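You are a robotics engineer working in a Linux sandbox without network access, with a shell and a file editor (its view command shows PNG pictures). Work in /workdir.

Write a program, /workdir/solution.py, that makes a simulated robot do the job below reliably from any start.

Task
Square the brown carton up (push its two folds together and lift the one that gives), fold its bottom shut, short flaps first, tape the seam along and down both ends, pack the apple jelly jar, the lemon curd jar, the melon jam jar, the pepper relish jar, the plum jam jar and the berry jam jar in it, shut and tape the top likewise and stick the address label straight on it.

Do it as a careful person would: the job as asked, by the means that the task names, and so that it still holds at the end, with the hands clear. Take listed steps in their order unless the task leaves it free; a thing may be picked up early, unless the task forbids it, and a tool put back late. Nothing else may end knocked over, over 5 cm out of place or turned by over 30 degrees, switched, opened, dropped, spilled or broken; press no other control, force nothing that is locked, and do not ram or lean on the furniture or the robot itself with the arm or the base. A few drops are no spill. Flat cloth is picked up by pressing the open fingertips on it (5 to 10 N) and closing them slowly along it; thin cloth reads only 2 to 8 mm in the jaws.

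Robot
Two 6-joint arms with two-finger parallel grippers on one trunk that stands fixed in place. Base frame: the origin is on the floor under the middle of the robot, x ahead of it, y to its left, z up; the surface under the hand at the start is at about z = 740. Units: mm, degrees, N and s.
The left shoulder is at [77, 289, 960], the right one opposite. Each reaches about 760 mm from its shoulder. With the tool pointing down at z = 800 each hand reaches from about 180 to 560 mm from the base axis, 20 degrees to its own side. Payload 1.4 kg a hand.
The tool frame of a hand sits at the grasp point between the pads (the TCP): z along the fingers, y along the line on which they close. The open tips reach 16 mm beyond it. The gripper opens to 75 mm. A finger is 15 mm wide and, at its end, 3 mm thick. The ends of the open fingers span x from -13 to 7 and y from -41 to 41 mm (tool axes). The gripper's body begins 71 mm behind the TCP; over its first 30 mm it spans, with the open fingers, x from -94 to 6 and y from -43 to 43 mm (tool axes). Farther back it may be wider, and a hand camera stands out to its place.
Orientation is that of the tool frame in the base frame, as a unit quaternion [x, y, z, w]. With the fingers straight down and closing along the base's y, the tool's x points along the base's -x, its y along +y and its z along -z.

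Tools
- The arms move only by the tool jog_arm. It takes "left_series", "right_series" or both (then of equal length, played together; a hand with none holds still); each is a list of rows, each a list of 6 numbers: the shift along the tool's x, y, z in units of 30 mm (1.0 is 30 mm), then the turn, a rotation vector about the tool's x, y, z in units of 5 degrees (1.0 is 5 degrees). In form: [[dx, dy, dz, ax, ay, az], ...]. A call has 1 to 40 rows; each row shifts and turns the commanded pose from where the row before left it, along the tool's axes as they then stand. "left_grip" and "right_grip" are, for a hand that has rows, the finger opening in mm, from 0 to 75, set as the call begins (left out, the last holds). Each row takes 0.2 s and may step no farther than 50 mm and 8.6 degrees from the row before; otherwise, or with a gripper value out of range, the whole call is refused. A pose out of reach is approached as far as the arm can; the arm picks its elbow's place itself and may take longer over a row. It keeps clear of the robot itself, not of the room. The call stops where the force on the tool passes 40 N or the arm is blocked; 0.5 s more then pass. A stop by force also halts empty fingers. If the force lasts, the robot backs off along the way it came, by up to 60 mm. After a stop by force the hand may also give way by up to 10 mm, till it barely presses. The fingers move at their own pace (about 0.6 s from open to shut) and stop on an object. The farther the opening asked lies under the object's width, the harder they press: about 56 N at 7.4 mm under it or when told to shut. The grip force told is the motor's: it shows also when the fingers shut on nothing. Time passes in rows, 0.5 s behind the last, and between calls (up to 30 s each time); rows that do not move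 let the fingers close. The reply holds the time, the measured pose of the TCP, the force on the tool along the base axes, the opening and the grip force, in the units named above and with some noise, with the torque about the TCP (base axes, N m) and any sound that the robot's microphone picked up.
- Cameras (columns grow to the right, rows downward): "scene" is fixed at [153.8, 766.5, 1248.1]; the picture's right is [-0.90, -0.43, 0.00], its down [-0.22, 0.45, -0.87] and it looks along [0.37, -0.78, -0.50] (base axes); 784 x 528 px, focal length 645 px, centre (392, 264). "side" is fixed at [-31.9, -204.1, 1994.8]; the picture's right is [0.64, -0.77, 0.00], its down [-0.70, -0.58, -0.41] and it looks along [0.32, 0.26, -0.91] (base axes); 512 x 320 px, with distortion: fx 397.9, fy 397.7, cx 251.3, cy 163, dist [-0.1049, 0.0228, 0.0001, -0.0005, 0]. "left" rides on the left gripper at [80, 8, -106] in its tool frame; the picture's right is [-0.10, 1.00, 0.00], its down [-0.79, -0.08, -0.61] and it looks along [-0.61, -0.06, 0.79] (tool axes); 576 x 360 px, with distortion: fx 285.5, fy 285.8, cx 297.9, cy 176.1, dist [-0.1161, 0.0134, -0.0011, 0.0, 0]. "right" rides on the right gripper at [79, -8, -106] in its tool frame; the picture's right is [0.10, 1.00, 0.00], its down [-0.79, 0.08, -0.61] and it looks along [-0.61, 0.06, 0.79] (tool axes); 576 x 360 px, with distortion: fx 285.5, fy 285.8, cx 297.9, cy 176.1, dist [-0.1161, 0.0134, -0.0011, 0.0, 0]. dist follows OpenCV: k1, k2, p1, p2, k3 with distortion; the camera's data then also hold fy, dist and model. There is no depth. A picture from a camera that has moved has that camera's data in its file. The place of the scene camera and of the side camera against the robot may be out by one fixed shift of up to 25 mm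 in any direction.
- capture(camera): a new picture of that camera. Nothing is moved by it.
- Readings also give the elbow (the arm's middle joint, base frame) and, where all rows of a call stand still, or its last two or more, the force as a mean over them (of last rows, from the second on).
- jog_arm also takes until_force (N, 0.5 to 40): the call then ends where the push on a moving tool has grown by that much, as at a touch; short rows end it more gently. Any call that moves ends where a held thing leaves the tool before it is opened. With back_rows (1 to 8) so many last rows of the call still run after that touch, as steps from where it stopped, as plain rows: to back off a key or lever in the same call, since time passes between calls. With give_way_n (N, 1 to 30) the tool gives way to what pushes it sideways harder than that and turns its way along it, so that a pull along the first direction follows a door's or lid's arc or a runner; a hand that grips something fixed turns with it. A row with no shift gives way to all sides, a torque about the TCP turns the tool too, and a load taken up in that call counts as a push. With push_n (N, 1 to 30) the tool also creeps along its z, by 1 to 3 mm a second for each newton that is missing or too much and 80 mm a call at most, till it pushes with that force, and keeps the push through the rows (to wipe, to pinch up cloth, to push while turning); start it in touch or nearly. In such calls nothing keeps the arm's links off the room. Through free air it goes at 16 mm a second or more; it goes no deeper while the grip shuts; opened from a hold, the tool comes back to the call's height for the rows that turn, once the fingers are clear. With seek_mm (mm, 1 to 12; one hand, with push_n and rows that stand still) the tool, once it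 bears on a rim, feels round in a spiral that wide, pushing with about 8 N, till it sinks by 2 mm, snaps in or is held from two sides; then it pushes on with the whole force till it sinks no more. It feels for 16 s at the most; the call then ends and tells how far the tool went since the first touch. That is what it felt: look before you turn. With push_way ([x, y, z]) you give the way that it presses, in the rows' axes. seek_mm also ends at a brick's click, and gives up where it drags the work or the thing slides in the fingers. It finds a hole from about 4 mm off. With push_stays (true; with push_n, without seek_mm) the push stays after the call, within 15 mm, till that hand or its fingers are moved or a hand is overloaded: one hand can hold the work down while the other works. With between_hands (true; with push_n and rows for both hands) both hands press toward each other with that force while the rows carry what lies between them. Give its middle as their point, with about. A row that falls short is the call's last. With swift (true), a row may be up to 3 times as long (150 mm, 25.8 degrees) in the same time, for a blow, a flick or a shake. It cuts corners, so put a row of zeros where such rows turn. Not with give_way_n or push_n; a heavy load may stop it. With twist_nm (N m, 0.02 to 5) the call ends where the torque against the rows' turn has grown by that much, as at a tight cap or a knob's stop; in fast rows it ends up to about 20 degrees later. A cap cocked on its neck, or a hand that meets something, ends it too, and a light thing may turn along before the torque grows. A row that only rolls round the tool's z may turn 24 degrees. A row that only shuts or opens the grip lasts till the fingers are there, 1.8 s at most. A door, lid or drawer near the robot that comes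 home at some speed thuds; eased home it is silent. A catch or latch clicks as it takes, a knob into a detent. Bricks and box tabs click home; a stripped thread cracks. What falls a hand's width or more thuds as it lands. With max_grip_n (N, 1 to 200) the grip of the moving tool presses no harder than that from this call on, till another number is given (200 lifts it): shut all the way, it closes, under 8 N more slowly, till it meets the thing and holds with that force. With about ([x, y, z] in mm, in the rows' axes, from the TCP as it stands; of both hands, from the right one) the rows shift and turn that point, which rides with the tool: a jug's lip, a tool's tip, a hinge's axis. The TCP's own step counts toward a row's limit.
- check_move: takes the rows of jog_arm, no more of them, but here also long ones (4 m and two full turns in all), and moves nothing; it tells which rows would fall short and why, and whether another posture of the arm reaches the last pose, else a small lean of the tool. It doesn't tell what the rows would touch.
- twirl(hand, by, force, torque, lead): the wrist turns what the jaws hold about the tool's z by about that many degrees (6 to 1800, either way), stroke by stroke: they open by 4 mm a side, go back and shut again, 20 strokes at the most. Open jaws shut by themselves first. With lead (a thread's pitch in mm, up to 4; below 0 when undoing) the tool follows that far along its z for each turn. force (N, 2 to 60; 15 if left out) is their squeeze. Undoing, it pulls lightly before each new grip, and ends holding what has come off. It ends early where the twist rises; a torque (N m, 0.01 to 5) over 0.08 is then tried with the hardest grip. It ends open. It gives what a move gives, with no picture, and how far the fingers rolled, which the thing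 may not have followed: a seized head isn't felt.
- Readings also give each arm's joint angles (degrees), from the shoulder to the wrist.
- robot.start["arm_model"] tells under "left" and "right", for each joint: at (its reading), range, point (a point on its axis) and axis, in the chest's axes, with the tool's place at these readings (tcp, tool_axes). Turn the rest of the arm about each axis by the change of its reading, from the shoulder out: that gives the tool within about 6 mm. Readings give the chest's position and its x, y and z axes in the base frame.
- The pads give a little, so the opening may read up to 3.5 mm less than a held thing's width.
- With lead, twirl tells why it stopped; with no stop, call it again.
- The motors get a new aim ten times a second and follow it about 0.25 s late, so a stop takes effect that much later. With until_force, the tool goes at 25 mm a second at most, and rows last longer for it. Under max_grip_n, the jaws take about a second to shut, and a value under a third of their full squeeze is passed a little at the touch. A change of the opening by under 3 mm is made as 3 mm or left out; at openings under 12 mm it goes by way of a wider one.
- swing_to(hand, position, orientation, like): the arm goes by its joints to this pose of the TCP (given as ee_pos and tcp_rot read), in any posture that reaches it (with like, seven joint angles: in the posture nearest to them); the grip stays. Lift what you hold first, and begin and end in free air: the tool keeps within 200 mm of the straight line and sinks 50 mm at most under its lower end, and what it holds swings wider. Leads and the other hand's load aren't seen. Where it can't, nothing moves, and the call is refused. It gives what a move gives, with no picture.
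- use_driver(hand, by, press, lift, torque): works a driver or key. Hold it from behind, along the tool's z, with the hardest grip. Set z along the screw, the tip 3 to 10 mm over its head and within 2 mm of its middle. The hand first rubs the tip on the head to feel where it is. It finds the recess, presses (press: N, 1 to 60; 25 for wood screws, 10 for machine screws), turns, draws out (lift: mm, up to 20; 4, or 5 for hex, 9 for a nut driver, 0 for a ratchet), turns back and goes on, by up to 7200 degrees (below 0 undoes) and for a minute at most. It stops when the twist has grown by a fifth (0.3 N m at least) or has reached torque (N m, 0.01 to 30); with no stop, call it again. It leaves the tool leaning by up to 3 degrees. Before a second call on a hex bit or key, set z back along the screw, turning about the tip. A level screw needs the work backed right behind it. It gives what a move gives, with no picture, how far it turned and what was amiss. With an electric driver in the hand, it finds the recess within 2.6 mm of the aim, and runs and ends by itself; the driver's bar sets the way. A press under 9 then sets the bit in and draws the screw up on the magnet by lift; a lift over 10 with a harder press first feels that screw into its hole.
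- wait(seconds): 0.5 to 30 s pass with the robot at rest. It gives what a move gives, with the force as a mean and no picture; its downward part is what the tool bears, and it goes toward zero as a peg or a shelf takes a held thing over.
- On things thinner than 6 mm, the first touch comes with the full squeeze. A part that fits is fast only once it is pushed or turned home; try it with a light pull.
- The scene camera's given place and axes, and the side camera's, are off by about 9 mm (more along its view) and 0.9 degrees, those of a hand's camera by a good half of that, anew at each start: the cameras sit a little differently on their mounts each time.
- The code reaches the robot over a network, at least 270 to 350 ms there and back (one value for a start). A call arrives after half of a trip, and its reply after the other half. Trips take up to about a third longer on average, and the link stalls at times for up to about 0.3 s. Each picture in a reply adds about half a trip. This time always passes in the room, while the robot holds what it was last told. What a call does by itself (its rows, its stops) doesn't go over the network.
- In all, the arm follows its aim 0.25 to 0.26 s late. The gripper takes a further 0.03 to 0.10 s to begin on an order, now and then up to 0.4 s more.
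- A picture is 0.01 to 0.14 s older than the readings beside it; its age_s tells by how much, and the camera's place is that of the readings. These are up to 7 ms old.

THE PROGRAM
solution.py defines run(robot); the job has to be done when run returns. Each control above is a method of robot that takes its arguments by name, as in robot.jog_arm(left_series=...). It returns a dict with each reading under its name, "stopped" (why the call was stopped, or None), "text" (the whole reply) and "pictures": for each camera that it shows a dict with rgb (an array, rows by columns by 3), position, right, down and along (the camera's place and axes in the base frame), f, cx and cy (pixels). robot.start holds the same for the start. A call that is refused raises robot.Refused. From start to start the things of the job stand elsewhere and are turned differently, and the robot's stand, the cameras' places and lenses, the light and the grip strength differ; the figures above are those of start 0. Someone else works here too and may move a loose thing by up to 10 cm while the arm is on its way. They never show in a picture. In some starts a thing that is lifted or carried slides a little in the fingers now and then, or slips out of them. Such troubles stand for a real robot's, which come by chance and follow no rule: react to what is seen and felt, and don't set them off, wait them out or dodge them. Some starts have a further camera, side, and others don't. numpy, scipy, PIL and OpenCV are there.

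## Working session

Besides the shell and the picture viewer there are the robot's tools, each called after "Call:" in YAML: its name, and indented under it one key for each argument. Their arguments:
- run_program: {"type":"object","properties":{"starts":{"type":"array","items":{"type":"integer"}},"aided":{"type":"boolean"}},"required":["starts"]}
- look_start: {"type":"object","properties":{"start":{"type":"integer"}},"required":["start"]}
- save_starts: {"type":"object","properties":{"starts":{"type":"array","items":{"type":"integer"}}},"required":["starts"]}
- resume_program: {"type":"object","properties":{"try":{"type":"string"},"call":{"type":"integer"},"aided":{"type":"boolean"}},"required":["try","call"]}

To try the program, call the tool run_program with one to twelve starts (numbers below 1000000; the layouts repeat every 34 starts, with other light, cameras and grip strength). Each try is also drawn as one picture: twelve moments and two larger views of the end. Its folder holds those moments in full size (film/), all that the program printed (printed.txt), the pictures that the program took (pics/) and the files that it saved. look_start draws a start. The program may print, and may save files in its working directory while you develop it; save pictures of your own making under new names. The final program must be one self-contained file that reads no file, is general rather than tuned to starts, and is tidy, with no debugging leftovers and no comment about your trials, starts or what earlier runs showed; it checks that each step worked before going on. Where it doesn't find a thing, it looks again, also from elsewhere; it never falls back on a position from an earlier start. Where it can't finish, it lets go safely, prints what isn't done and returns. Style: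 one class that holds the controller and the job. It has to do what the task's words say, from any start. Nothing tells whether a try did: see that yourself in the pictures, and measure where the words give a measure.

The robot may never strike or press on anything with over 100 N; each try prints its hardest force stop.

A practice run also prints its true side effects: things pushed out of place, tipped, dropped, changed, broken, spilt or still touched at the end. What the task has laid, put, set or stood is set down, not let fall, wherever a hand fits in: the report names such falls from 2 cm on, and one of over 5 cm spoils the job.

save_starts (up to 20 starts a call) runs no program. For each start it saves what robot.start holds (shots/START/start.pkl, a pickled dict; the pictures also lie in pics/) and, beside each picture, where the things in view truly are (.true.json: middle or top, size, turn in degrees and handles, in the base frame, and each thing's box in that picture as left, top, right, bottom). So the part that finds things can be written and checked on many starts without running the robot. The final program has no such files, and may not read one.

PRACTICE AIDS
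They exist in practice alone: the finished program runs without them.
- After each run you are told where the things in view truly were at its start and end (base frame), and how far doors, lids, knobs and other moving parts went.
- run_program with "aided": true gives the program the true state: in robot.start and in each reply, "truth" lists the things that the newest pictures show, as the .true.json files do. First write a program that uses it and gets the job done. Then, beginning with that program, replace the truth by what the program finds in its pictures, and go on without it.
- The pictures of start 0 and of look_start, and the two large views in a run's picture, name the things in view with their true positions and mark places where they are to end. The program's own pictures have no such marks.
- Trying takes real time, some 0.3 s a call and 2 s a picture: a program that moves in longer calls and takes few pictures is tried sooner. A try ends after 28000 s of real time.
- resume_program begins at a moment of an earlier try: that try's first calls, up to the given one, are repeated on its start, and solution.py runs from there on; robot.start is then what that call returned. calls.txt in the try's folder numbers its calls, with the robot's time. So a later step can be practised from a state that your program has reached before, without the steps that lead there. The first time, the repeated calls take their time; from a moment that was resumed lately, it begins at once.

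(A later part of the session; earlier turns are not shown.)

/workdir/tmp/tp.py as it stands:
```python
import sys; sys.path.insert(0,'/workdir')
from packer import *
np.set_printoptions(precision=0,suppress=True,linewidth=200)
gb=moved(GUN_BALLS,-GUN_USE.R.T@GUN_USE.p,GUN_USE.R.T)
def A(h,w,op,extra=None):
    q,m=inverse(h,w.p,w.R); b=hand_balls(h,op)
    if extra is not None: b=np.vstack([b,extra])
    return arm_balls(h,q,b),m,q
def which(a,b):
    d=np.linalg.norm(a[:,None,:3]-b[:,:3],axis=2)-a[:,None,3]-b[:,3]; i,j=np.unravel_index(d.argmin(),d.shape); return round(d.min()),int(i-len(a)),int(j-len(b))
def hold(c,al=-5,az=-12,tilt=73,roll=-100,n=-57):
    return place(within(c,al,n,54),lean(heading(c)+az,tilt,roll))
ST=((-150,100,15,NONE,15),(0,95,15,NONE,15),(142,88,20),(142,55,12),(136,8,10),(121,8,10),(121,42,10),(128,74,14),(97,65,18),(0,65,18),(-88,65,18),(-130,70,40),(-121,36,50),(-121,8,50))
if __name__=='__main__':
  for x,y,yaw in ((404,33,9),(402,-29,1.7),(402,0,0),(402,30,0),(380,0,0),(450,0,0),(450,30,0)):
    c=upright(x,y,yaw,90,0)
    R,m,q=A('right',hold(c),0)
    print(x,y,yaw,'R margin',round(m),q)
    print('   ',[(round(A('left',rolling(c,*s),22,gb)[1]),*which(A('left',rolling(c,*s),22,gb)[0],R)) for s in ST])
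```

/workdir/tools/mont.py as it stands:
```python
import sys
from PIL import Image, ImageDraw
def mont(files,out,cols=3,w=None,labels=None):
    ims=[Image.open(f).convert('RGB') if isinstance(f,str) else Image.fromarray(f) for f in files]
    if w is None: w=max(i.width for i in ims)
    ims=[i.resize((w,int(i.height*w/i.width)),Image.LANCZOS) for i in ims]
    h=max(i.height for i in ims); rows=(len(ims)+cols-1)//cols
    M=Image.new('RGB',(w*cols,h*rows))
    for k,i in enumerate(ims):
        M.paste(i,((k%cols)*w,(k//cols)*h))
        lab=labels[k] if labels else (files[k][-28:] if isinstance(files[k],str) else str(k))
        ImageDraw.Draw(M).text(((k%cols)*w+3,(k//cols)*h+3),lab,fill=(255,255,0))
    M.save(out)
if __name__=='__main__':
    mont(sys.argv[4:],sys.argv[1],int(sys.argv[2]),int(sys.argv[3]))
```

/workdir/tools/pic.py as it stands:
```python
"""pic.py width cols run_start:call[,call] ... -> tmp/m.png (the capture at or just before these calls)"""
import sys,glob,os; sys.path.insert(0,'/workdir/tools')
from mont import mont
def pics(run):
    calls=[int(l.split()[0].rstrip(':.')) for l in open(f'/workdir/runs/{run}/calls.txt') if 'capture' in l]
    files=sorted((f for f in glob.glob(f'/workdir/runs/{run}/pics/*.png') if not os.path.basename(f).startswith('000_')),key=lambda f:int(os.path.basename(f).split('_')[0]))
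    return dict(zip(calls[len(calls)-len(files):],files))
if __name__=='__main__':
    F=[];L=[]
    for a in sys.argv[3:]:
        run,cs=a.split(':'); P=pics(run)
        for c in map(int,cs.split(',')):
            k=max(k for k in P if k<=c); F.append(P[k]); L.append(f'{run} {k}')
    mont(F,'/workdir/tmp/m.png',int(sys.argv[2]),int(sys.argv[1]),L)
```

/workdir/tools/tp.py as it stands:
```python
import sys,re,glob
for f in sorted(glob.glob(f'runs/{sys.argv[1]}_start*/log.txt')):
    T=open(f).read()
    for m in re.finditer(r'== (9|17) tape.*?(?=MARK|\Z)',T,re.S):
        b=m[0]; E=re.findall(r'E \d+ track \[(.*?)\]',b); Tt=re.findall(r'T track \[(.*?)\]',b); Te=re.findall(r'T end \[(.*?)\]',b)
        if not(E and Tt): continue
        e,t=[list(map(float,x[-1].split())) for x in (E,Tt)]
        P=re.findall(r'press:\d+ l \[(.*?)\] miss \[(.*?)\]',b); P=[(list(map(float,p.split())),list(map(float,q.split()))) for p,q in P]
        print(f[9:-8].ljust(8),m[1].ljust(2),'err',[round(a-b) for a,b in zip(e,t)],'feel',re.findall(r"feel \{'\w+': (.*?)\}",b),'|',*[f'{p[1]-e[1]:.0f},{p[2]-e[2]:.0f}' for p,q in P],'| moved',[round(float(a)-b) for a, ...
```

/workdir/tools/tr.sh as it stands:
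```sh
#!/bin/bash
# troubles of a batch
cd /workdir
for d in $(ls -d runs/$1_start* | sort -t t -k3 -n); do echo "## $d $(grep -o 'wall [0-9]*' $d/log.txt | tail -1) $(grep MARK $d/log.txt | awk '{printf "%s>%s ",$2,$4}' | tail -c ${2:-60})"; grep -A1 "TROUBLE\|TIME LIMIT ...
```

```bash
cd /workdir; tools/tr.sh 128 | cut -c1-200; grep -n "==\|TROUBLE\| E \| T \|take" runs/128_start89/log.txt | sed -n '/== 5/,$p' | cut -c1-170 | head -70
```

```text
## runs/128_start69 wall 3122 635 15>655 16>693 17>710 18>751 19>775 20>786 21>819 22>823 
## runs/128_start70 wall 2994 620 15>643 16>680 17>698 18>737 19>761 20>787 21>824 22>828 
## runs/128_start72 wall 3324 768 15>790 16>826 17>845 18>883 19>905 20>931 21>964 22>968 
 443 tape the bottom the tape does not stick all along	 at [tape:2148, require:988]
 499 tape the bottom the tape does not stick all along	 at [tape:2148, require:988]
## runs/128_start73 wall 3318 736 15>759 16>793 17>872 18>910 19>931 20>960 21>993 22>997 
 810 tack the top the tape does not stick	 at [tack:2110, require:988]
## runs/128_start75 wall 2971 618 15>639 16>677 17>697 18>734 19>758 20>769 21>804 22>808 
## runs/128_start77 wall 3118 748 15>770 16>822 17>843 18>881 19>905 20>916 21>952 22>956 
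 191 move the jars aside the fingertips only caught the near side of the apple jelly	 at [clear_table:1690, pick_jar:1646]
 216 move the jars aside the fingertips only caught the near side of the apple jelly	 at [clear_table:1690, pick_jar:1646]
## runs/128_start78 wall 2775 582 15>602 16>638 17>654 18>692 19>714 20>725 21>762 22>766 
## runs/128_start80 wall 3127 718 15>740 16>776 17>794 18>833 19>860 20>871 21>907 22>911 
 148 move the jars aside the right hand missed the pepper relish	 at [clear_table:1690, pick_jar:1648, take:1552, require:988]
 165 move the jars aside the right hand cannot reach its place	 at [clear_table:1690, pick_jar:1640, approach:1513, travel:1219, require:988]
 444 tape the bottom the tape does not stick all along	 at [tape:2148, require:988]
## runs/128_start85 wall 3094 685 15>705 16>741 17>758 18>795 19>818 20>843 21>878 22>882 
 121 move the jars aside the right hand missed the apple jelly	 at [clear_table:1690, pick_jar:1648, take:1552, require:988]
## runs/128_start86 wall 3014 697 15>718 16>753 17>772 18>808 19>832 20>843 21>877 22>881 
 496 pack the jars stopped in row 6 (right hand): the held thing left the tool; the commanded pose is now the measured one	 at [pack:1707, travel:1230, play:1091]
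## runs/128_start88 wall 3457 9 15>870 16>906 17>924 18>962 19>985 20>996 21>1032 22>1036 
 133 move the jars aside the right hand missed the pepper relish	 at [clear_table:1690, pick_jar:1648, take:1552, require:988]
 408 tape the bottom the tape does not stick all along	 at [tape:2148, require:988]
 464 tape the bottom the tape does not stick all along	 at [tape:2148, require:988]
 520 tape the bottom the tape does not stick all along	 at [tape:2148, require:988]
 780 pack the jars stopped in row 6 (right hand): the held thing left the tool; the commanded pose is now the measured one	 at [pack:1707, travel:1230, play:1091]
## runs/128_start89 wall 1434 1>79 2>175 3>219 4>241 5>259 6>310 7>331 
 280 fold the bottoms right flap a short flap does not go down	 at [<lambda>:2251, fold_short_flap:1955, require:988]
 345 fold the bottoms long flaps the left hand missed the cartons flap	 at [fold_long_flaps:2001, nip:1923, take:1552, require:988]
 370 fold the bottoms long flaps the left hand missed the cartons flap	 at [fold_long_flaps:2001, nip:1923, take:1552, require:988]
 398 fold the bottoms long flaps the left hand missed the cartons flap	 at [fold_long_flaps:2001, nip:1923, take:1552, require:988]
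 435 fold the bottoms long flaps the left hand missed the cartons flap	 at [fold_long_flaps:2001, nip:1923, take:1552, require:988]
 460 fold the bottoms long flaps the left hand missed the cartons flap	 at [fold_long_flaps:2001, nip:1923, take:1552, require:988]
 485 fold the bottoms long flaps the left hand missed the cartons flap	 at [fold_long_flaps:2001, nip:1923, take:1552, require:988]
 510 fold the bottoms long flaps the left hand missed the cartons flap	 at [fold_long_flaps:2001, nip:1923, take:1552, require:988]
 535 fold the bottoms long flaps the left hand missed the cartons flap	 at [fold_long_flaps:2001, nip:1923, take:1552, require:988]
339:== 5 fold the bottom's right flap
343:   E 263 track [376.8 -67.2 866.5] yaw -1.3 corner 44 [ 3.6  2.8  0.3 -5.1]
344:   T track [373.2 -68.9 866. ] yaw -1.4 tilt 0 corner 44.7 bb=-7.0 fb=0.6 lb=0.0 rb=0.1
348:       267 take:1551 l [325.4  33.4 973.8] miss [ 0.3 -1.8 -0.2] op 2.6
349:   267 take left carton's flap 2.6 miss [ 0.3 -1.8 -0.2]
363:   280 TROUBLE fold the bottom's right flap a short flap does not go down
365:   T trouble [407.1 -11.7 866. ] yaw 1.8 tilt 0 corner 75.5 bb=-12.0 fb=-0.5 lb=0.0 rb=45.5
372:== 5 fold the bottom's right flap
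376:   E 293 track [407.7 -10.9 866.5] yaw 2.0 corner 76 [  2.3  10.6  -1.8 -10.2]
377:   T track [407.1 -11.7 866. ] yaw 1.8 tilt 0 corner 75.5 bb=-12.0 fb=-0.5 lb=0.0 rb=45.5
381:       297 take:1551 l [330.   72.  972.5] miss [-0.  -0.2 -1.5] op 2.4
382:   297 take left carton's flap 2.4 miss [-0.  -0.2 -1.5]
394:   T end [397.1 -41.  866.1] yaw 2.1 tilt 0 corner 87.3 bb=-10.9 fb=-1.5 lb=0.0 rb=103.0
397:== 6 fold the bottom's left flap
401:   E 314 track [396.5 -40.6 866.5] yaw 2.8 corner 88 [ 4.7 66.  -0.1 -9.4]
402:   T track [397.1 -41.  866.1] yaw 2.1 tilt 0 corner 87.3 bb=-10.9 fb=-1.5 lb=0.0 rb=103.0
406:       318 take:1551 r [ 323.9 -110.4  972.5] miss [ 1.   0.9 -1.5] op 2.4
407:   318 take right carton's flap 2.4 miss [ 1.   0.9 -1.5]
419:   T end [387.8 -39.1 866.1] yaw 0.9 tilt 0 corner 87.3 bb=-10.8 fb=-1.5 lb=105.9 rb=65.7
422:== 7 fold the bottom's long flaps
427:   E 336 track [387.3 -40.2 866.5] yaw 0.9 corner 87 [64.7 70.2 -0.5 -9.4]
428:   T track [387.8 -39.1 866.1] yaw 0.9 tilt 0 corner 87.3 bb=-10.8 fb=-1.5 lb=105.9 rb=65.7
437:       345 take:1551 l [455.9  49.  972.8] miss [-1.4 -1.9  2.1] op 0.0
438:   345 take left carton's flap 0.0 miss [-1.4 -1.9  2.1]
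439:   345 TROUBLE fold the bottom's long flaps the left hand missed the carton's flap
440:     at ['fold_long_flaps:2001', 'nip:1923', 'take:1552', 'require:988']
441:   T trouble [390.1 -40.8 866. ] yaw -0.6 tilt 0 corner 87.4 bb=-10.8 fb=-1.4 lb=98.1 rb=97.4
448:== 7 fold the bottom's long flaps
453:   E 359 track [389.4 -41.1 866.5] yaw -0.6 corner 87 [85.5 70.6 -2.2 -9.2]
454:   T track [388.3 -40.6 866.1] yaw -1.0 tilt 0 corner 87.4 bb=-10.8 fb=-1.4 lb=86.1 rb=65.8
465:       370 take:1551 l [460.8  46.9 972.9] miss [-1.  -1.2  2.2] op 0.0
466:   370 take left carton's flap 0.0 miss [-1.  -1.2  2.2]
467:   370 TROUBLE fold the bottom's long flaps the left hand missed the carton's flap
468:     at ['fold_long_flaps:2001', 'nip:1923', 'take:1552', 'require:988']
469:   T trouble [390.6 -41.7 865.9] yaw -3.4 tilt 0 corner 87.4 bb=-10.9 fb=-1.4 lb=96.2 rb=97.3
476:== 7 fold the bottom's long flaps
481:   E 384 track [390.6 -41.5 866.5] yaw -3.3 corner 87 [91.7 85.  -0.6 -9. ]
482:   T track [389.4 -41.1 866. ] yaw -3.6 tilt 0 corner 87.4 bb=-10.9 fb=-1.3 lb=91.2 rb=89.4
496:       398 take:1551 l [466.5  42.9 976. ] miss [-0.6 -1.3  5.3] op 0.0
497:   398 take left carton's flap 0.0 miss [-0.6 -1.3  5.3]
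498:   398 TROUBLE fold the bottom's long flaps the left hand missed the carton's flap
499:     at ['fold_long_flaps:2001', 'nip:1923', 'take:1552', 'require:988']
500:   T trouble [392.  -43.6 866.1] yaw -5.4 tilt 0 corner 87.4 bb=-10.9 fb=-1.3 lb=98.2 rb=97.0
507:== 7 fold the bottom's long flaps
512:   E 412 track [390.5 -43.5 866.5] yaw -5.6 corner 87 [87.2 71.3 -4.7 -9.1]
513:   T track [390.2 -43.  866.1] yaw -5.9 tilt 0 corner 87.4 bb=-10.8 fb=-1.3 lb=87.9 rb=65.8
517:       416 take:1551 r [ 308.2 -101.9  971.8] miss [ 0.8  0.4 -2.2] op 2.4
518:   416 take right carton's flap 2.4 miss [ 0.8  0.4 -2.2]
527:   E 425 track [386.4 -36.4 866.5] yaw 2.7 corner 86 [88.3 68.7  0.1 -9. ]
528:   T track [385.3 -36.5 866.1] yaw 2.2 tilt 0 corner 87.4 bb=-10.8 fb=-0.7 lb=87.8 rb=65.7
538:       435 take:1551 l [452.2  55.8 972.9] miss [-1.3 -1.   2.2] op 0.0
539:   435 take left carton's flap 0.0 miss [-1.3 -1.   2.2]
540:   435 TROUBLE fold the bottom's long flaps the left hand missed the carton's flap
541:     at ['fold_long_flaps:2001', 'nip:1923', 'take:1552', 'require:988']
542:   T trouble [387.5 -38.2 866.1] yaw 0.2 tilt 0 corner 87.4 bb=-11.0 fb=-0.7 lb=96.9 rb=99.6
549:== 7 fold the bottom's long flaps
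554:   E 449 track [388.  -37.6 866.5] yaw 0.5 corner 87 [70.8 78.9 -1.5 -8.9]
555:   T track [386.3 -37.1 866.1] yaw 0.0 tilt 0 corner 87.4 bb=-10.9 fb=-0.6 lb=71.8 rb=89.3
566:       460 take:1551 l [457.5  52.2 973. ] miss [-1.1 -0.7  2.3] op 0.0
567:   460 take left carton's flap 0.0 miss [-1.1 -0.7  2.3]
568:   460 TROUBLE fold the bottom's long flaps the left hand missed the carton's flap
569:     at ['fold_long_flaps:2001', 'nip:1923', 'take:1552', 'require:988']
570:   T trouble [389.2 -41.1 865.9] yaw -1.5 tilt 0 corner 87.4 bb=-10.8 fb=-0.6 lb=98.6 rb=97.3
577:== 7 fold the bottom's long flaps
582:   E 474 track [389.7 -40.8 866.5] yaw -1.1 corner 86 [82.8 80.4 -1.7 -8.9]
583:   T track [388.6 -41.1 866. ] yaw -1.5 tilt 0 corner 87.4 bb=-10.8 fb=-0.6 lb=71.8 rb=87.3
594:       485 take:1551 l [462.2  47.  974.2] miss [-0.7 -0.8  3.5] op 0.0
595:   485 take left carton's flap 0.0 miss [-0.7 -0.8  3.5]
596:   485 TROUBLE fold the bottom's long flaps the left hand missed the carton's flap
597:     at ['fold_long_flaps:2001', 'nip:1923', 'take:1552', 'require:988']
```

```bash
cd /workdir; for n in 80 85 88 69; do echo "## $n"; sed -n '/== 12/,/== 13/p' runs/128_start$n/log.txt | grep "   J \| E \| T track\|pack:\|set_down\|take right\|release" | cut -c1-150 | sed -n '18,42p'; done
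```

```text
## 80
       579 pack:1708 r [381.4  49.3 942.6] miss [-2.4  2.4  7.6] op 49.3
       580 pack:1708 r [382.   48.9 932.1] miss [-1.7  2.  -2.9] op 49.3
       581 pack:1708 r [384.9  45.8 933.1] miss [ 1.2 -1.1 -1.9] op 49.3
       582 pack:1709 r [414.8  63.4 817. ] miss [3.1 1.4 7. ] op 49.3
       583 pack:1709 r [414.3  63.3 815.5] miss [2.7 1.3 5.5] op 49.3
       584 pack:1709 r [411.5  60.7 805.4] miss [-0.2 -1.2 -4.6] op 49.3
       585 set_down:1562 r [414.5  63.4 795.7] miss [2.8 1.4 3.7] op 49.3
       586 set_down:1564 r [409.5  59.6 782.2] miss [-2.2 -2.4  0.2] op 49.3
       587 release:1558 r [411.4  59.4 784. ] miss [-0.3 -2.6  2. ] op 60.5
       588 pack:1714 r [381.2  43.6 963.9] miss [ -2.6  -3.4 -11.1] op 60.5
   E 593 track [378.1  -6.1 793.5] yaw -1.6 corner 92 [2.2 0.3 0.2 2.8]
   T track [378.5  -8.9 793. ] yaw -2.3 tilt 1 corner 87.8 bt=1.0 ft=0.3 lt=-1.5 rt=0.8
   J lem[-69. -40. -23.] app[-67.  35. -23.]
   602 take right berry jam 50.0 miss [-2.   0.6 -0.4]
       605 pack:1707 r [374.1 -36.1 976. ] miss [-3.1 -0.   1. ] op 50.0
       606 pack:1708 r [375.2 -35.4 935.2] miss [-2.1  0.8  0.2] op 50.0
       607 pack:1708 r [378.4 -33.2 938.8] miss [1.2 2.9 3.8] op 50.0
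       608 pack:1708 r [375.1 -37.2 935.9] miss [-2.1 -1.1  0.9] op 50.0
       609 pack:1709 r [351.3 -75.6 829.6] miss [-1.9 -2.1  7.6] op 50.0
       610 pack:1709 r [354.4 -72.6 822.4] miss [1.2 0.8 0.4] op 50.0
       611 set_down:1562 r [352.6 -74.6 806.5] miss [-0.5 -1.2  2.5] op 50.0
       612 set_down:1564 r [354.7 -75.4 802. ] miss [ 1.5 -1.9  8. ] op 50.0
       613 set_down:1566 r [353.7 -77.1 803. ] miss [ 0.5 -3.6  4. ] op 50.0
       614 release:1558 r [353.5 -77.  803.1] miss [ 0.3 -3.5  4.2] op 59.8
       615 pack:1714 r [375.6 -37.8 970. ] miss [-1.7 -1.7 -5. ] op 59.8
## 85
   544 take right pepper relish 49.9 miss [-0.8  0.8  0.7]
       547 pack:1707 r [389.3  34.5 983.6] miss [ 0.  -0.3  8.6] op 49.9
       548 pack:1708 r [391.3  36.4 942. ] miss [2.  1.6 7. ] op 49.9
       549 pack:1708 r [390.2  34.6 935.7] miss [ 0.9 -0.2  0.7] op 49.9
       550 pack:1709 r [421.1  50.2 815.6] miss [3.1 1.8 5.6] op 49.9
       551 pack:1709 r [419.3  49.5 810.8] miss [1.4 1.  0.8] op 49.9
       552 set_down:1562 r [419.5  50.5 795.8] miss [1.6 2.1 3.8] op 49.9
       553 set_down:1564 r [422.6  52.  791.4] miss [4.6 3.6 9.4] op 49.9
       554 set_down:1566 r [422.1  50.9 790.8] miss [4.1 2.4 2.4] op 49.9
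       555 release:1558 r [417.   46.5 786.6] miss [-0.9 -2.  -1.8] op 60.0
       556 pack:1714 r [386.5  30.5 965.8] miss [-2.7 -4.4 -9.2] op 60.0
   E 561 track [383.2 -23.  793.5] yaw -4.4 corner 91 [-3.6  5.1 -0.1  2.9]
   T track [381.5 -15.6 792.8] yaw -4.7 tilt 0 corner 87.4 bt=1.1 ft=-1.1 lt=-1.3 rt=0.2
   J lem[-63. -39. -24.] pep[-66.  34. -24.]
   569 take right apple jelly 50.2 miss [-1.3  1.1 -0.9]
       571 pack:1707 r [381.5 -54.  981.2] miss [ 0.5 -1.   6.2] op 49.9
       572 pack:1708 r [381.9 -52.7 940.4] miss [0.9 0.2 5.4] op 49.9
       573 pack:1708 r [380.5 -54.3 934.5] miss [-0.4 -1.4 -0.5] op 49.9
       574 pack:1709 r [350.1 -93.1 825.9] miss [-5.  -4.   3.9] op 49.9
       575 pack:1709 r [356.1 -88.6 821.2] miss [ 1.   0.5 -0.8] op 49.9
       576 set_down:1562 r [352.2 -92.5 803.5] miss [-2.9 -3.4 -0.5] op 49.9
       577 set_down:1564 r [354.4 -93.1 800.4] miss [-0.8 -4.1  6.4] op 49.9
       578 set_down:1566 r [353.3 -94.3 801.4] miss [-1.9 -5.2  3.9] op 49.9
       579 release:1558 r [353.  -94.2 802.1] miss [-2.2 -5.1  4.7] op 60.0
       580 pack:1714 r [380.3 -55.6 967.9] miss [-0.6 -2.7 -7.1] op 60.0
## 88
       654 pack:1708 r [391.6  44.4 941.8] miss [1.6 3.2 6.8] op 49.3
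       655 pack:1708 r [390.4  43.  937.2] miss [0.4 1.9 2.2] op 49.3
       656 pack:1708 r [390.3  42.9 937.1] miss [0.3 1.8 2.1] op 49.3
       657 pack:1709 r [421.8  54.8 814.6] miss [2.8 0.7 4.6] op 49.3
       658 pack:1709 r [421.7  54.6 813.6] miss [2.7 0.5 3.6] op 49.3
       659 pack:1709 r [418.1  53.6 808.8] miss [-0.9 -0.6 -1.2] op 49.3
       660 set_down:1562 r [417.4  53.8 794.5] miss [-1.6 -0.4  2.5] op 49.3
       661 set_down:1564 r [421.7  55.2 787.6] miss [2.7 1.1 5.6] op 49.3
       662 set_down:1566 r [421.5  55.  787.4] miss [2.5 0.9 2.8] op 49.3
       663 release:1558 r [418.5  53.4 785.4] miss [-0.5 -0.8  0.9] op 60.5
       664 pack:1714 r [386.5  38.3 964. ] miss [ -3.5  -2.9 -11. ] op 60.2
   E 669 track [380.9 -13.9 793.5] yaw -7.4 corner 92 [ 0.4  0.8 -1.4  3.4]
   T track [378.9 -12.8 793.8] yaw -7.7 tilt 1 corner 87.4 bt=1.2 ft=-0.7 lt=-1.5 rt=0.7
   J lem[-66. -43. -24.] app[-70.  31. -23.]
   675 take right carton's flap 2.6 miss [-1.2 -2.6 -2.6]
       679 release:1558 r [289.2 -77.7 900.1] miss [-7.   2.2 -0.9] op 31.7
   E 685 track [378.7 -12.9 793.5] yaw -2.4 corner 91 [ 0.1  2.6 -1.7  4.1]
   T track [375.6 -10.4 793.8] yaw -2.2 tilt 1 corner 87.4 bt=0.3 ft=-0.7 lt=-1.5 rt=1.0
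   J lem[-66. -43. -24.] app[-71.  32. -23.]
   696 take right melon jam 49.9 miss [-1.8  2.  -1.7]
       698 pack:1707 r [374.9 -45.2 975.2] miss [-2.6 -2.3  0.2] op 49.9
       699 pack:1708 r [377.2 -43.2 937.7] miss [-0.2 -0.3  2.7] op 49.9
       700 pack:1708 r [376.4 -43.6 938.8] miss [-1.1 -0.7  3.8] op 49.9
       701 pack:1708 r [378.7 -40.8 937.5] miss [1.2 2.  2.5] op 49.9
       702 pack:1709 r [350.  -81.7 829.2] miss [-2.8 -1.9  7.2] op 49.9
## 69
   J lem[-66. -28. -23.]
   483 take right pepper relish 49.9 miss [-1.3  0.5 -1.2]
       486 pack:1707 r [380.8  39.6 979. ] miss [0.  2.1 4. ] op 49.9
       487 pack:1708 r [381.   39.8 940.8] miss [0.2 2.3 5.8] op 49.9
       488 pack:1708 r [379.1  38.  934.1] miss [-1.8  0.5 -0.9] op 49.9
       489 pack:1709 r [408.5  51.  813.9] miss [-1.2  0.   3.9] op 49.9
       490 pack:1709 r [409.3  51.5 810. ] miss [-0.4  0.5 -0. ] op 49.9
       491 set_down:1562 r [410.1  51.  795.2] miss [0.5 0.1 3.2] op 49.9
       492 set_down:1564 r [413.4  49.7 787.1] miss [ 3.8 -1.2  5.1] op 49.9
       493 set_down:1566 r [413.2  49.6 787. ] miss [ 3.6 -1.4  2.9] op 49.9
       494 release:1558 r [411.7  48.1 785.6] miss [ 2.  -2.9  1.5] op 60.0
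       495 pack:1714 r [379.4  35.  964. ] miss [ -1.5  -2.5 -11. ] op 60.0
   E 500 track [374.  -21.7 793.5] yaw -6.5 corner 92 [-2.5  4.3  1.6  2.1]
   T track [374.2 -17.4 792.3] yaw -6.2 tilt 0 corner 87.5 bt=1.1 ft=-0.8 lt=-1.5 rt=0.9
   J lem[-67. -38. -23.] pep[-67.  33. -23.]
   506 take right carton's flap 2.5 miss [-1.6 -1.1 -0.6]
       510 release:1558 r [293.5 -90.9 901.7] miss [-2.7  4.5  0.7] op 31.6
   E 516 track [378.3 -26.6 793.5] yaw -2.0 corner 92 [-2.2  4.2  0.3  1. ]
   T track [378.7 -22.3 792.3] yaw -2.2 tilt 0 corner 87.5 bt=-0.6 ft=-0.8 lt=-1.5 rt=0.9
   J lem[-67. -39. -23.] pep[-67.  33. -23.]
   524 take right apple jelly 49.8 miss [ 0.2 -0.1  0.6]
       526 pack:1707 r [376.7 -52.  975.8] miss [-0.5  4.6  0.8] op 49.8
       527 pack:1708 r [376.2 -53.1 931. ] miss [-1.1  3.5 -4. ] op 49.8
       528 pack:1708 r [375.2 -57.9 934.1] miss [-2.1 -1.3 -0.9] op 49.8
       529 pack:1708 r [379.4 -54.8 938.2] miss [2.1 1.8 3.2] op 49.8
```

```bash
cd /workdir; for n in 80 85 88; do echo "## $n"; sed -n '/== 12/,/== 13/p' runs/128_start$n/log.txt | grep "   J " | tail -n 4; sed -n '/== 12/,/== 13/p' runs/128_start$n/log.txt | grep " E \| T track\|pack:1709\|set_down\|take right\|release" | cut -c1-130 | awk '/take right [a-z]* [a-z]* [45]/{k++} k==4||k==3&&/track/' ; done; echo; for d in runs/12[78]_start*; do sed -n '/== 12/,/== 13/p' $d/log.txt | grep "   J " | tail -n 1 | cut -c1-150; done; python tools/pic.py 500 3 128_start89:336,337,345,346,347,370; grep -h "tape True\|tape False" runs/128_start*/log.txt | cut -c1-200 | grep -n "" | head -0; for n in 72 80 88 73; do echo "## $n"; grep " tape True\| tape False" runs/128_start$n/log.txt | sed "s/'rip'/r/g; s/'snap'/S/g; s/, //g" | cut -c1-200; done; python tools/tp.py 128
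```

```text
## 80
   J lem[-69. -40. -24.] app[-67.  35. -23.] ber[ 69. -32. -24.]
   J lem[-69. -39. -24.] app[-68.  35. -23.] ber[ 65. -10. -20.] mel[ 61.  50. -23.]
   J lem[-69. -39. -24.] app[-68.  35. -23.] ber[ 64. -10. -20.] mel[ 61.  50. -23.] pep[-11. -20. -26.]
   J lem[-69. -39. -24.] app[-68.  35. -23.] ber[ 64. -11. -20.] mel[ 61.  50. -23.] pep[ -8. -36. -26.] plu[ -7.  36. -27.]
   E 620 track [378.5  -6.5 793.5] yaw -1.7 corner 92 [ 2.2 -0.3  0.2  2.9]
   T track [378.5  -8.9 793. ] yaw -2.3 tilt 1 corner 87.8 bt=1.0 ft=0.3 lt=-1.5 rt=-0.0
   626 take right melon jam 50.0 miss [-0.9  0.9 -0.1]
       631 pack:1709 r [407.1 -75.5 827.9] miss [ 2.6 -0.2  5.9] op 50.0
       632 pack:1709 r [408.6 -74.5 827.6] miss [4.1 0.8 5.6] op 50.0
       633 pack:1709 r [404.8 -76.5 822.7] miss [ 0.4 -1.2  0.7] op 50.0
       634 set_down:1562 r [411.  -72.5 819.2] miss [ 6.5  2.8 15.2] op 50.0
       635 set_down:1564 r [411.1 -72.1 818. ] miss [ 6.7  3.2 24. ] op 50.0
       636 set_down:1566 r [409.1 -73.5 819.9] miss [4.6 1.8 4.9] op 50.0
       637 release:1558 r [406.5 -71.7 821.1] miss [2.1 3.7 6.1] op 60.1
   E 643 track [380.   -6.7 793.5] yaw -1.7 corner 92 [ 2.6 -0.8  1.9  2. ]
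   T track [380.   -9.2 792.8] yaw -2.2 tilt 0 corner 87.7 bt=1.0 ft=0.2 lt=-1.5 rt=-0.0
## 85
   J lem[-63. -39. -24.] pep[-66.  34. -24.] app[ 78. -31. -24.]
   J lem[-62. -38. -23.] pep[-66.  35. -23.] app[ 77. -10. -20.] ber[ 71.  50. -23.]
   J lem[-62. -38. -23.] pep[-66.  35. -23.] app[ 77. -10. -20.] ber[ 71.  50. -23.] mel[ -4. -22. -27.]
   J lem[-62. -38. -23.] pep[-66.  35. -23.] app[ 77. -10. -20.] ber[ 71.  50. -23.] mel[ -3. -30. -27.] plu[  1.  45. -27.]
   E 585 track [383.5 -23.2 793.5] yaw -4.5 corner 91 [-3.7  4.6  0.   4.3]
   T track [381.8 -15.6 792.8] yaw -4.8 tilt 0 corner 87.4 bt=1.1 ft=-1.1 lt=-1.3 rt=-0.3
   594 take right berry jam 49.7 miss [2.2 0.1 1.2]
       600 pack:1709 r [409.9 -92.9 827.2] miss [3.7 0.2 5.2] op 49.7
       601 pack:1709 r [410.4 -93.  827.3] miss [4.3 0.2 5.3] op 49.7
       602 pack:1709 r [410.8 -92.  826.7] miss [4.6 1.2 4.7] op 49.7
       603 set_down:1562 r [412.5 -90.5 824.9] miss [ 6.4  2.6 20.9] op 49.7
       604 set_down:1564 r [413.1 -91.1 824.3] miss [ 7.   2.  30.3] op 49.7
       605 set_down:1566 r [412.2 -89.4 826.4] miss [6.1 3.8 5.1] op 49.7
       606 release:1558 r [406.2 -87.9 826.1] miss [0.1 5.2 4.8] op 59.5
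   E 612 track [383.4 -22.7 793.5] yaw -4.5 corner 91 [-3.   4.5  0.8  2.6]
   T track [382.2 -15.6 792.1] yaw -4.7 tilt 0 corner 87.4 bt=1.1 ft=-1.0 lt=-1.3 rt=-0.3
## 88
   J lem[-66. -42. -24.] app[-71.  32. -24.] mel[ 65. -11. -20.] pep[ 67.  47. -23.] plu[ -2. -18. -27.]
   J lem[-66. -43. -23.] app[-71.  31. -24.] mel[ 65. -11. -20.] pep[ 67.  47. -24.] plu[ -2. -19. -27.]
   J lem[-67. -42. -23.] app[-71.  32. -23.] mel[ 64. -11. -20.] pep[ 66.  47. -24.] plu[ -2. -18. -27.]
   J lem[-66. -41. -24.] app[-71.  31. -24.] mel[ 65. -10. -19.] pep[ 67.  48. -23.] plu[ -3. -14. -27.] ber[ -1.  43. -27.]
   E 713 track [378.6 -13.2 793.5] yaw -2.4 corner 91 [ 0.6  1.4 -3.   3.9]
   T track [375.7 -10.3 793.8] yaw -2.3 tilt 1 corner 87.4 bt=0.3 ft=-0.7 lt=-1.5 rt=-0.2
   723 take right pepper relish 49.9 miss [-2.7  0.1 -0.8]
       729 pack:1709 r [408.4 -83.5 829.2] miss [ 4.7 -1.2  7.2] op 49.3
       730 pack:1709 r [407.9 -82.4 829.6] miss [ 4.3 -0.1  7.6] op 49.3
       731 pack:1709 r [408.3 -81.9 828.8] miss [4.6 0.5 6.8] op 49.3
       732 pack:1709 r [408.2 -81.6 827.8] miss [4.5 0.7 5.8] op 49.3
       733 set_down:1562 r [409.4 -81.4 827. ] miss [ 5.7  0.9 23. ] op 49.3
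       734 set_down:1564 r [409.4 -81.2 826.5] miss [ 5.7  1.2 32.5] op 49.3
       735 set_down:1566 r [409.1 -79.9 828.6] miss [5.4 2.5 5.1] op 49.3
       736 release:1558 r [403.9 -76.9 828.1] miss [0.2 5.5 4.6] op 60.5
   E 742 track [380.5 -15.1 793.5] yaw -2.1 corner 93 [-2.7  2.4  0.   2.3]
   T track [377.7 -10.4 793. ] yaw -2.2 tilt 1 corner 87.4 bt=0.3 ft=-0.7 lt=-1.4 rt=-0.2

   J lem[-49. -44. -23.] ber[ 75. -30. -23.] app[ 66.  49. -23.] mel[ -0. -28. -27.] plu[ -8.  50. -27.]
   J lem[-50. -40. -23.] app[-72.  30. -23.] pep[ 63. -30. -23.] ber[ 70.  45. -23.] plu[ -1. -29. -27.] mel[ -6.  39. -27.]
   J mel[-68. -40. -24.] lem[-65.  31. -24.] plu[ 73. -29. -24.] app[ 70.  44. -24.] ber[ -3. -32. -28.] pep[ -5.  39. -28.]
   J lem[-57. -37. -23.] pep[-73.  34. -23.] app[ 72. -31. -23.] plu[ 70.  47. -23.] ber[ -2. -35. -27.] mel[ -3.  35. -27.]
   J app[-73. -40. -23.] lem[-73.  29. -23.] ber[ 60.  36. -23.] plu[-12. -38. -25.] mel[ -9.  37. -25.]
   J lem[-65. -41. -24.] mel[-67.  35. -23.] pep[ 78. -28. -24.] ber[ 75.  50. -23.] app[  2. -28. -28.] plu[ -3.  47. -27.]
   J lem[-51. -41. -24.] pep[-67.  31. -23.] mel[ 75. -30. -24.] plu[ 71.  49. -23.] app[ -1. -33. -28.] ber[ -7.  39. -27.]
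   J lem[-72. -39. -23.] app[-73.  34. -23.] ber[ 68. -31. -23.] pep[ 71.  47. -23.] mel[-10. -37. -25.] plu[ -6.  36. -27.]
   J lem[-69. -38. -23.] app[-64.  35. -23.] pep[ 78. -27. -23.] ber[ 75.  50. -23.] plu[  0. -27. -27.] mel[  0.  50. -27.]
   J lem[-67. -38. -23.] pep[-67.  33. -23.] app[ 79. -33. -23.] ber[ 74.  46. -23.] mel[ -2. -32. -27.] plu[ -0.  38. -27.]
   J lem[-63. -40. -23.] app[-65.  34. -23.] pep[ 71. -29. -23.] ber[ 73.  47. -23.] mel[ -3. -37. -27.] plu[ -4.  34. -27.]
   J lem[-66. -40. -24.] ber[-69.  30. -23.] mel[ 66. -34. -24.] app[ 66.  36. -23.] pep[ -3. -34. -28.] plu[ -6.  35. -27.]
   J lem[-70. -42. -23.] app[-67.  30. -23.] pep[ 76. -27. -23.] mel[ 78.  40. -23.] ber[ -1. -31. -27.] plu[ -5.  49. -27.]
   J ber[-58. -38. -23.] app[-58.  36. -23.] lem[ 79. -28. -23.] pep[ 78.  49. -23.] mel[  4. -30. -27.] plu[  2.  40. -27.]
   J lem[-65. -40. -23.] ber[-69.  32. -23.] mel[ 71. -31. -23.] pep[ 73.  43. -23.] plu[ -3. -35. -27.] app[ -1.  36. -27.]
   J lem[-66. -39. -23.] app[-70.  35. -23.] pep[ 72. -26. -23.] mel[ 74.  49. -23.] ber[ -2. -27. -27.] plu[ -3.  48. -27.]
   J lem[-69. -39. -24.] app[-68.  35. -23.] ber[ 64. -11. -20.] mel[ 61.  50. -23.] pep[ -8. -36. -26.] plu[ -7.  36. -27.]
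   J lem[-62. -38. -23.] pep[-66.  35. -23.] app[ 77. -10. -20.] ber[ 71.  50. -23.] mel[ -3. -30. -27.] plu[  1.  45. -27.]
   J lem[-66. -41. -24.] pep[-67.  33. -24.] app[ 76. -31. -24.] ber[ 72.  47. -23.] plu[ -1. -33. -28.] mel[ -6.  43. -27.]
   J lem[-66. -41. -24.] app[-71.  31. -24.] mel[ 65. -10. -19.] pep[ 67.  48. -23.] plu[ -3. -14. -27.] ber[ -1.  43. -27.]
## 72
   433 tape False [rrrrrr] True [rrr]
   489 tape False [rrrrrr] True [rrr]
   545 tape True [rrrrrr] True [rrr]
   871 tape True [rrrrrrr] True [rrrSr]
## 80
   434 tape False [rrrrrr] True [rr]
   490 tape True [rrrrrrr] True [rr]
   822 tape True [rrrrrrr] True [rrrSr]
## 88
   397 tape True [Srrrr] True [rrr]
   454 tape False [rrrrrr] True [rrr]
   510 tape False [rrrrrr] True [rrr]
   565 tape True [rrrrrr] True [rrr]
   951 tape True [rrrrrr] True [rrr]
## 73
   472 tape True [rrrrrrrr] True [rrr]
   898 tape True [rrrrrrr] True [rrrSr]
start69  9  err [0, 1, 1] feel ['-1.5', '7.2'] | -122,-2 -122,-2 -121,35 -124,40 118,32 117,32 117,4 118,-2 | moved [4, 0]
start69  17 err [-1, 1, 2] feel ['-0.6', '8.0'] | -122,-1 -121,-1 -120,35 -120,38 117,29 115,31 115,-5 116,-6 | moved [0, 0]
start70  9  err [0, 2, 1] feel ['-5.8', '4.0'] | -125,-6 -124,-6 -123,23 -122,26 116,35 115,34 115,1 115,-2 | moved [1, 0]
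start70  17 err [0, 0, 2] feel ['-4.3', '4.7'] | -124,-0 -123,-1 -122,37 -122,39 116,33 115,33 115,-4 115,-5 | moved [0, 0]
start72  9  err [1, 3, 1] feel ['-3.3', '-1.1', '-2.9', '1.1', '-3.1', '2.5'] | -134,-5 -133,-5 -129,26 -128,28 114,43 112,43 112,10 113,5 -129,-6 -130,-6 -128,25 -127,29 114,40 112,39 112,6 112,4 -128,-10 -128,-10 -127,21 -126,24 114,38 112,38 112,3 112,1 | moved [1, 2]
start72  17 err [0, 4, 2] feel ['-1.4', '5.2'] | -130,4 -131,4 -129,40 -129,43 110,36 108,37 108,-0 110,-3 | moved [0, 1]
start73  9  err [2, -1, 1] feel ['-3.2', '3.3'] | -127,-2 -126,-2 -125,45 -124,46 116,35 115,34 114,6 114,5 | moved [3, -2]
start73  17 err [-1, 1, 2] feel ['-1.8', '3.3'] | -127,1 -126,2 -126,40 -125,42 114,37 111,37 112,1 113,0 | moved [1, 0]
start75  9  err [0, 0, 1] feel ['-3.9', '5.7'] | -121,1 -121,2 -121,35 -121,40 116,29 115,28 116,4 115,3 | moved [2, 2]
start75  17 err [-2, 1, 2] feel ['-2.4', '5.9'] | -126,2 -125,3 -123,40 -123,40 116,38 115,38 115,-1 114,-4 | moved [0, 0]
start77  9  err [1, 2, 1] feel ['-4.7', '6.3'] | -129,-2 -128,-2 -125,35 -124,38 113,35 111,31 111,6 111,6 | moved [1, 2]
start77  17 err [0, 2, 2] feel ['-2.6', '2.1'] | -130,-2 -128,-2 -125,33 -128,37 114,34 112,35 112,-2 113,-3 | moved [0, 0]
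start78  9  err [1, 1, 1] feel ['-2.7', '5.8'] | -122,-3 -122,-3 -121,32 -120,36 119,32 118,32 118,4 119,1 | moved [2, 1]
start78  17 err [-1, 1, 2] feel ['-1.5', '6.9'] | -122,-2 -121,-2 -121,34 -121,38 117,32 115,31 115,-5 115,-5 | moved [0, 1]
start80  9  err [2, 2, 1] feel ['-2.6', '-6.3', '-2.3', '0.2'] | -130,-6 -129,-6 -125,29 -126,30 119,41 118,41 118,9 119,7 -127,-3 -128,-3 -126,31 -126,32 114,38 113,37 113,4 114,0 | moved [0, 1]
start80  17 err [-1, 3, 2] feel ['-1.3', '1.7'] | -129,3 -128,3 -126,41 -127,42 114,41 111,41 111,1 112,1 | moved [1, 1]
start85  9  err [0, -1, 1] feel ['-4.5', '0.8'] | -122,-3 -119,-4 -118,38 -124,44 123,33 122,34 122,4 123,-2 | moved [-1, 2]
start85  17 err [-1, 1, 2] feel ['-2.7', '2.4'] | -124,-1 -123,-3 -122,38 -124,41 118,37 116,38 116,-0 116,-1 | moved [1, 0]
start86  9  err [0, 1, 1] feel ['-3.5', '3.5'] | -125,-4 -125,-4 -121,41 -122,43 119,35 118,35 118,4 118,0 | moved [0, 4]
start86  17 err [-1, 3, 2] feel ['-2.0', '1.2'] | -125,-2 -124,-1 -123,38 -123,39 120,39 119,39 119,1 120,0 | moved [0, 1]
start88  9  err [1, 1, 1] feel ['-4.2', '2.1', '-3.7', '2.5', '-4.0', '1.2', '-4.2', '1.4'] | -125,-5 -125,-5 -123,24 -124,25 117,37 115,38 115,4 115,2 -124,-10 -124,-11 -122,21 -121,21 117,35 115,35 115,0 116,-1 -122,-5 -123,-5 -122,26 -124,29 118,36 116,36 116,2 116,-1 -123,-7 -123,-7 -122,22 -126,30 118,37 116,38 116,2 118,-2 | moved [0, 1]
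start88  17 err [0, -1, 2] feel ['-3.1', '-1.5'] | -122,-1 -121,-1 -121,36 -121,37 121,40 120,40 119,5 120,3 | moved [0, 0]
```

View /workdir/tmp/m.png

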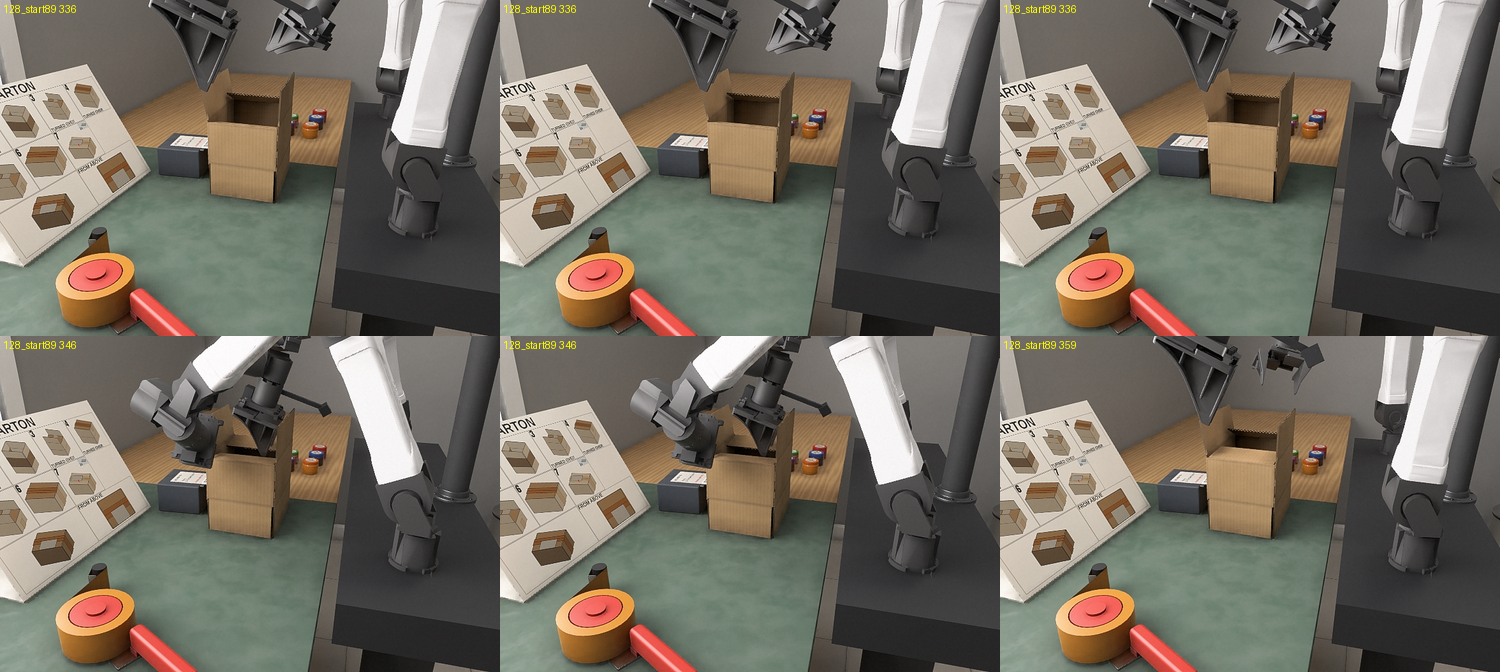

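```bash
cd /workdir; python tools/pic.py 500 3 128_start80:619,642 128_start85:584,611 128_start88:712,741; sed -n '/== 12/,/== 13/p' runs/128_start80/log.txt | awk '$1>=620 && $1<=640' | cut -c1-130; for d in runs/12[78]_start*; do sed -n '/== 12/,/== 13/p' $d/log.txt | grep "pack:1709\|pack:1682\|set_down\|take right" | awk -v d=$d '/take right [a-z]* [a-z]* [45]/{k++} k==4&&!/take/{s=s" | "$(NF-4)" "$(NF-3)" "$(NF-2)} END{print substr(d,6), s}' | tr -d '[]' | sed 's/miss//g' | cut -c1-150; done
```

```text
   620 carton 36 0.85
       621 approach:1513 r [ 360.1 -406.8  857.7] miss [-1.5  0.5 -6.3] op 74.9
       622 approach:1513 r [ 361.2 -406.5  865.9] miss [-0.4  0.8  1.9] op 74.9
   623 jar 0.87 0.83
   623 vote melon jam 1.0
   623 locate melon jam 24 True [ 362.3 -408.3    0. ] moved [-0.4 -0.1  0. ] err [ 1.  -1.7  0. ]
       624 pick_jar:1642 r [ 360.8 -406.7  817.3] miss [-1.   1.2 -0.3] op 74.9
       625 pick_jar:1643 r [ 361.2 -407.   784.6] miss [-1.1  1.3  0.6] op 74.9
       626 take:1551 r [ 361.3 -407.1  784.4] miss [-1.   1.2  0.4] op 50.0
   626 take right melon jam 50.0 miss [-0.9  0.9 -0.1]
       627 pick_jar:1649 r [ 362.6 -407.6  810.5] miss [0.3 0.7 1.5] op 50.0
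       628 pack:1707 r [377.7 -36.2 978.1] miss [0.1 0.3 3.1] op 50.0
       629 pack:1708 r [379.4 -34.8 937.9] miss [1.8 1.7 2.9] op 50.0
       630 pack:1708 r [376.1 -38.1 935.4] miss [-1.5 -1.6  0.4] op 50.0
       631 pack:1709 r [407.1 -75.5 827.9] miss [ 2.6 -0.2  5.9] op 50.0
       632 pack:1709 r [408.6 -74.5 827.6] miss [4.1 0.8 5.6] op 50.0
       633 pack:1709 r [404.8 -76.5 822.7] miss [ 0.4 -1.2  0.7] op 50.0
       634 set_down:1562 r [411.  -72.5 819.2] miss [ 6.5  2.8 15.2] op 50.0
       635 set_down:1564 r [411.1 -72.1 818. ] miss [ 6.7  3.2 24. ] op 50.0
       636 set_down:1566 r [409.1 -73.5 819.9] miss [4.6 1.8 4.9] op 50.0
       637 release:1558 r [406.5 -71.7 821.1] miss [2.1 3.7 6.1] op 60.1
       638 pack:1714 r [374.6 -38.7 971.1] miss [-3.  -2.2 -3.9] op 60.1
       639 park:1280 l [318.8 348.2 985.9] miss [-0.2  2.5 11.9] op 50.0
       640 inspect:1316 r [334.2 -20.  962. ] miss [-3.4 -0.4 -9.6] op 60.1
127_start37  | 2.3 -0.2 -1.5 | 1.4 -0.2 -0.1 | 2.6 0.9 5.6 | 1.6 0.5 9.2 | 0.9 -0.3 3.7
127_start43 
127_start53 
127_start58  | -1. -1.1 7.3 | 1.2 0.4 0.7 | 0.6 -0.1 2.1 | 4.8 -0.9 9.9 | 2.6 -0.3 5.1
127_start59 
127_start61  | 3.8 1.1 3.1 | 0.3 -1. -1.6 | -0.3 -0.1 1.3 | 2. -0.8 9.8 | -1.4 3. 
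127_start62  | 6.2 1. 8.4 | -0.6 -1.6 -2.3 | -2.8 -1. -3.4 | -1.2 0.4 0.3 | 0.7 -0.9 7.2 | -0.1 -1.8 2.5
127_start63 
127_start64  | 4.8 -0.1 4.5 | -0.1 -0.9 2.3 | 1.2 0.6 1.2 | 2.6 0.5 8.7 | 1.7 -0.4 3.6
127_start65  | 4.3 2.1 5.3 | -0.3 -0.4 -1.8 | 2.2 1. 1.5 | 3.4 0.5 8.5 | -1.2 3. 
127_start66  | 2. 2.3 5.9 | -0.5 0.3 0.6 | -0.2 -1.4 -0.2 | 1.8 -2.9 8.7 | -0.5 -5.6 1.9
127_start67  | 4.2 6.  | -0.6 -0.3 0.8 | 1.2 1.  | 4.5 1.5 8.9 | -0.3 3. 
128_start69  | 2.4 0.8 6.7 | -0.6 -1. 2.2 | -0.7 2. 0.3 | 0.9 2.  | 0.4 -2. 6.9 | -3.3 3. 
128_start70  | 2.1 7.  | -0.5 -1.1 -0.6 | 0.6 0.3 1.7 | 2.1 -0.3 9.6 | 1.4 -1.6 3.3
128_start72  | 2.5 -1.8 -1.6 | -0.5 -2.2 0.2 | 1.6 1.2 5.5 | 0.2 -0.1 8.3 | -2.4 -1.5 3.2
128_start73  | 3.3 3.9 6.6 | -0.6 -0.7 1.4 | 2.4 0.5 1.9 | 2.6 -1.2 8.6 | 0.6 -4. 2.6
128_start75  | 2.3 3.3 5.9 | 2.4 3.3 4.1 | 1.7 2.8 0.4 | 0.5 2.5 1.8 | 0.9 2.8 8.3 | 0.9 2.7 3.4
128_start77  | 1.7 1.6 3.5 | 1.9 2.4 3.6 | -1.6 0.8 0.9 | -0.2 1.2 2.8 | 1.5 0.6 8.6 | -0.3 -1.2 2.5
128_start78  | 2.2 1.3 1.4 | -0.6 0.4 -0.1 | 2.2 5.  | 0.2 8.  | -0.2 -0.9 3.5
128_start80  | 2.6 -0.2 5.9 | 4.1 0.8 5.6 | 0.4 -1.2 0.7 | 6.5 2.8 15.2 | 3.2 24.  | 4.6 1.8 4.9
128_start85  | 3.7 0.2 5.2 | 4.3 0.2 5.3 | 4.6 1.2 4.7 | 6.4 2.6 20.9 | 7. 2. 30.3 | 6.1 3.8 5.1
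128_start86  | -1.8 5.  | 1.3 0.6 -0.2 | -1.2 -1.1 0.7 | 0.6 -2.2 7.1 | -0.8 -3.6 3.6
128_start88  | 4.7 -1.2 7.2 | 4.3 -0.1 7.6 | 4.6 0.5 6.8 | 4.5 0.7 5.8 | 0.9 23.  | 5.7 1.2 32.5 | 5.4 2.5 5.1
128_start89 
```

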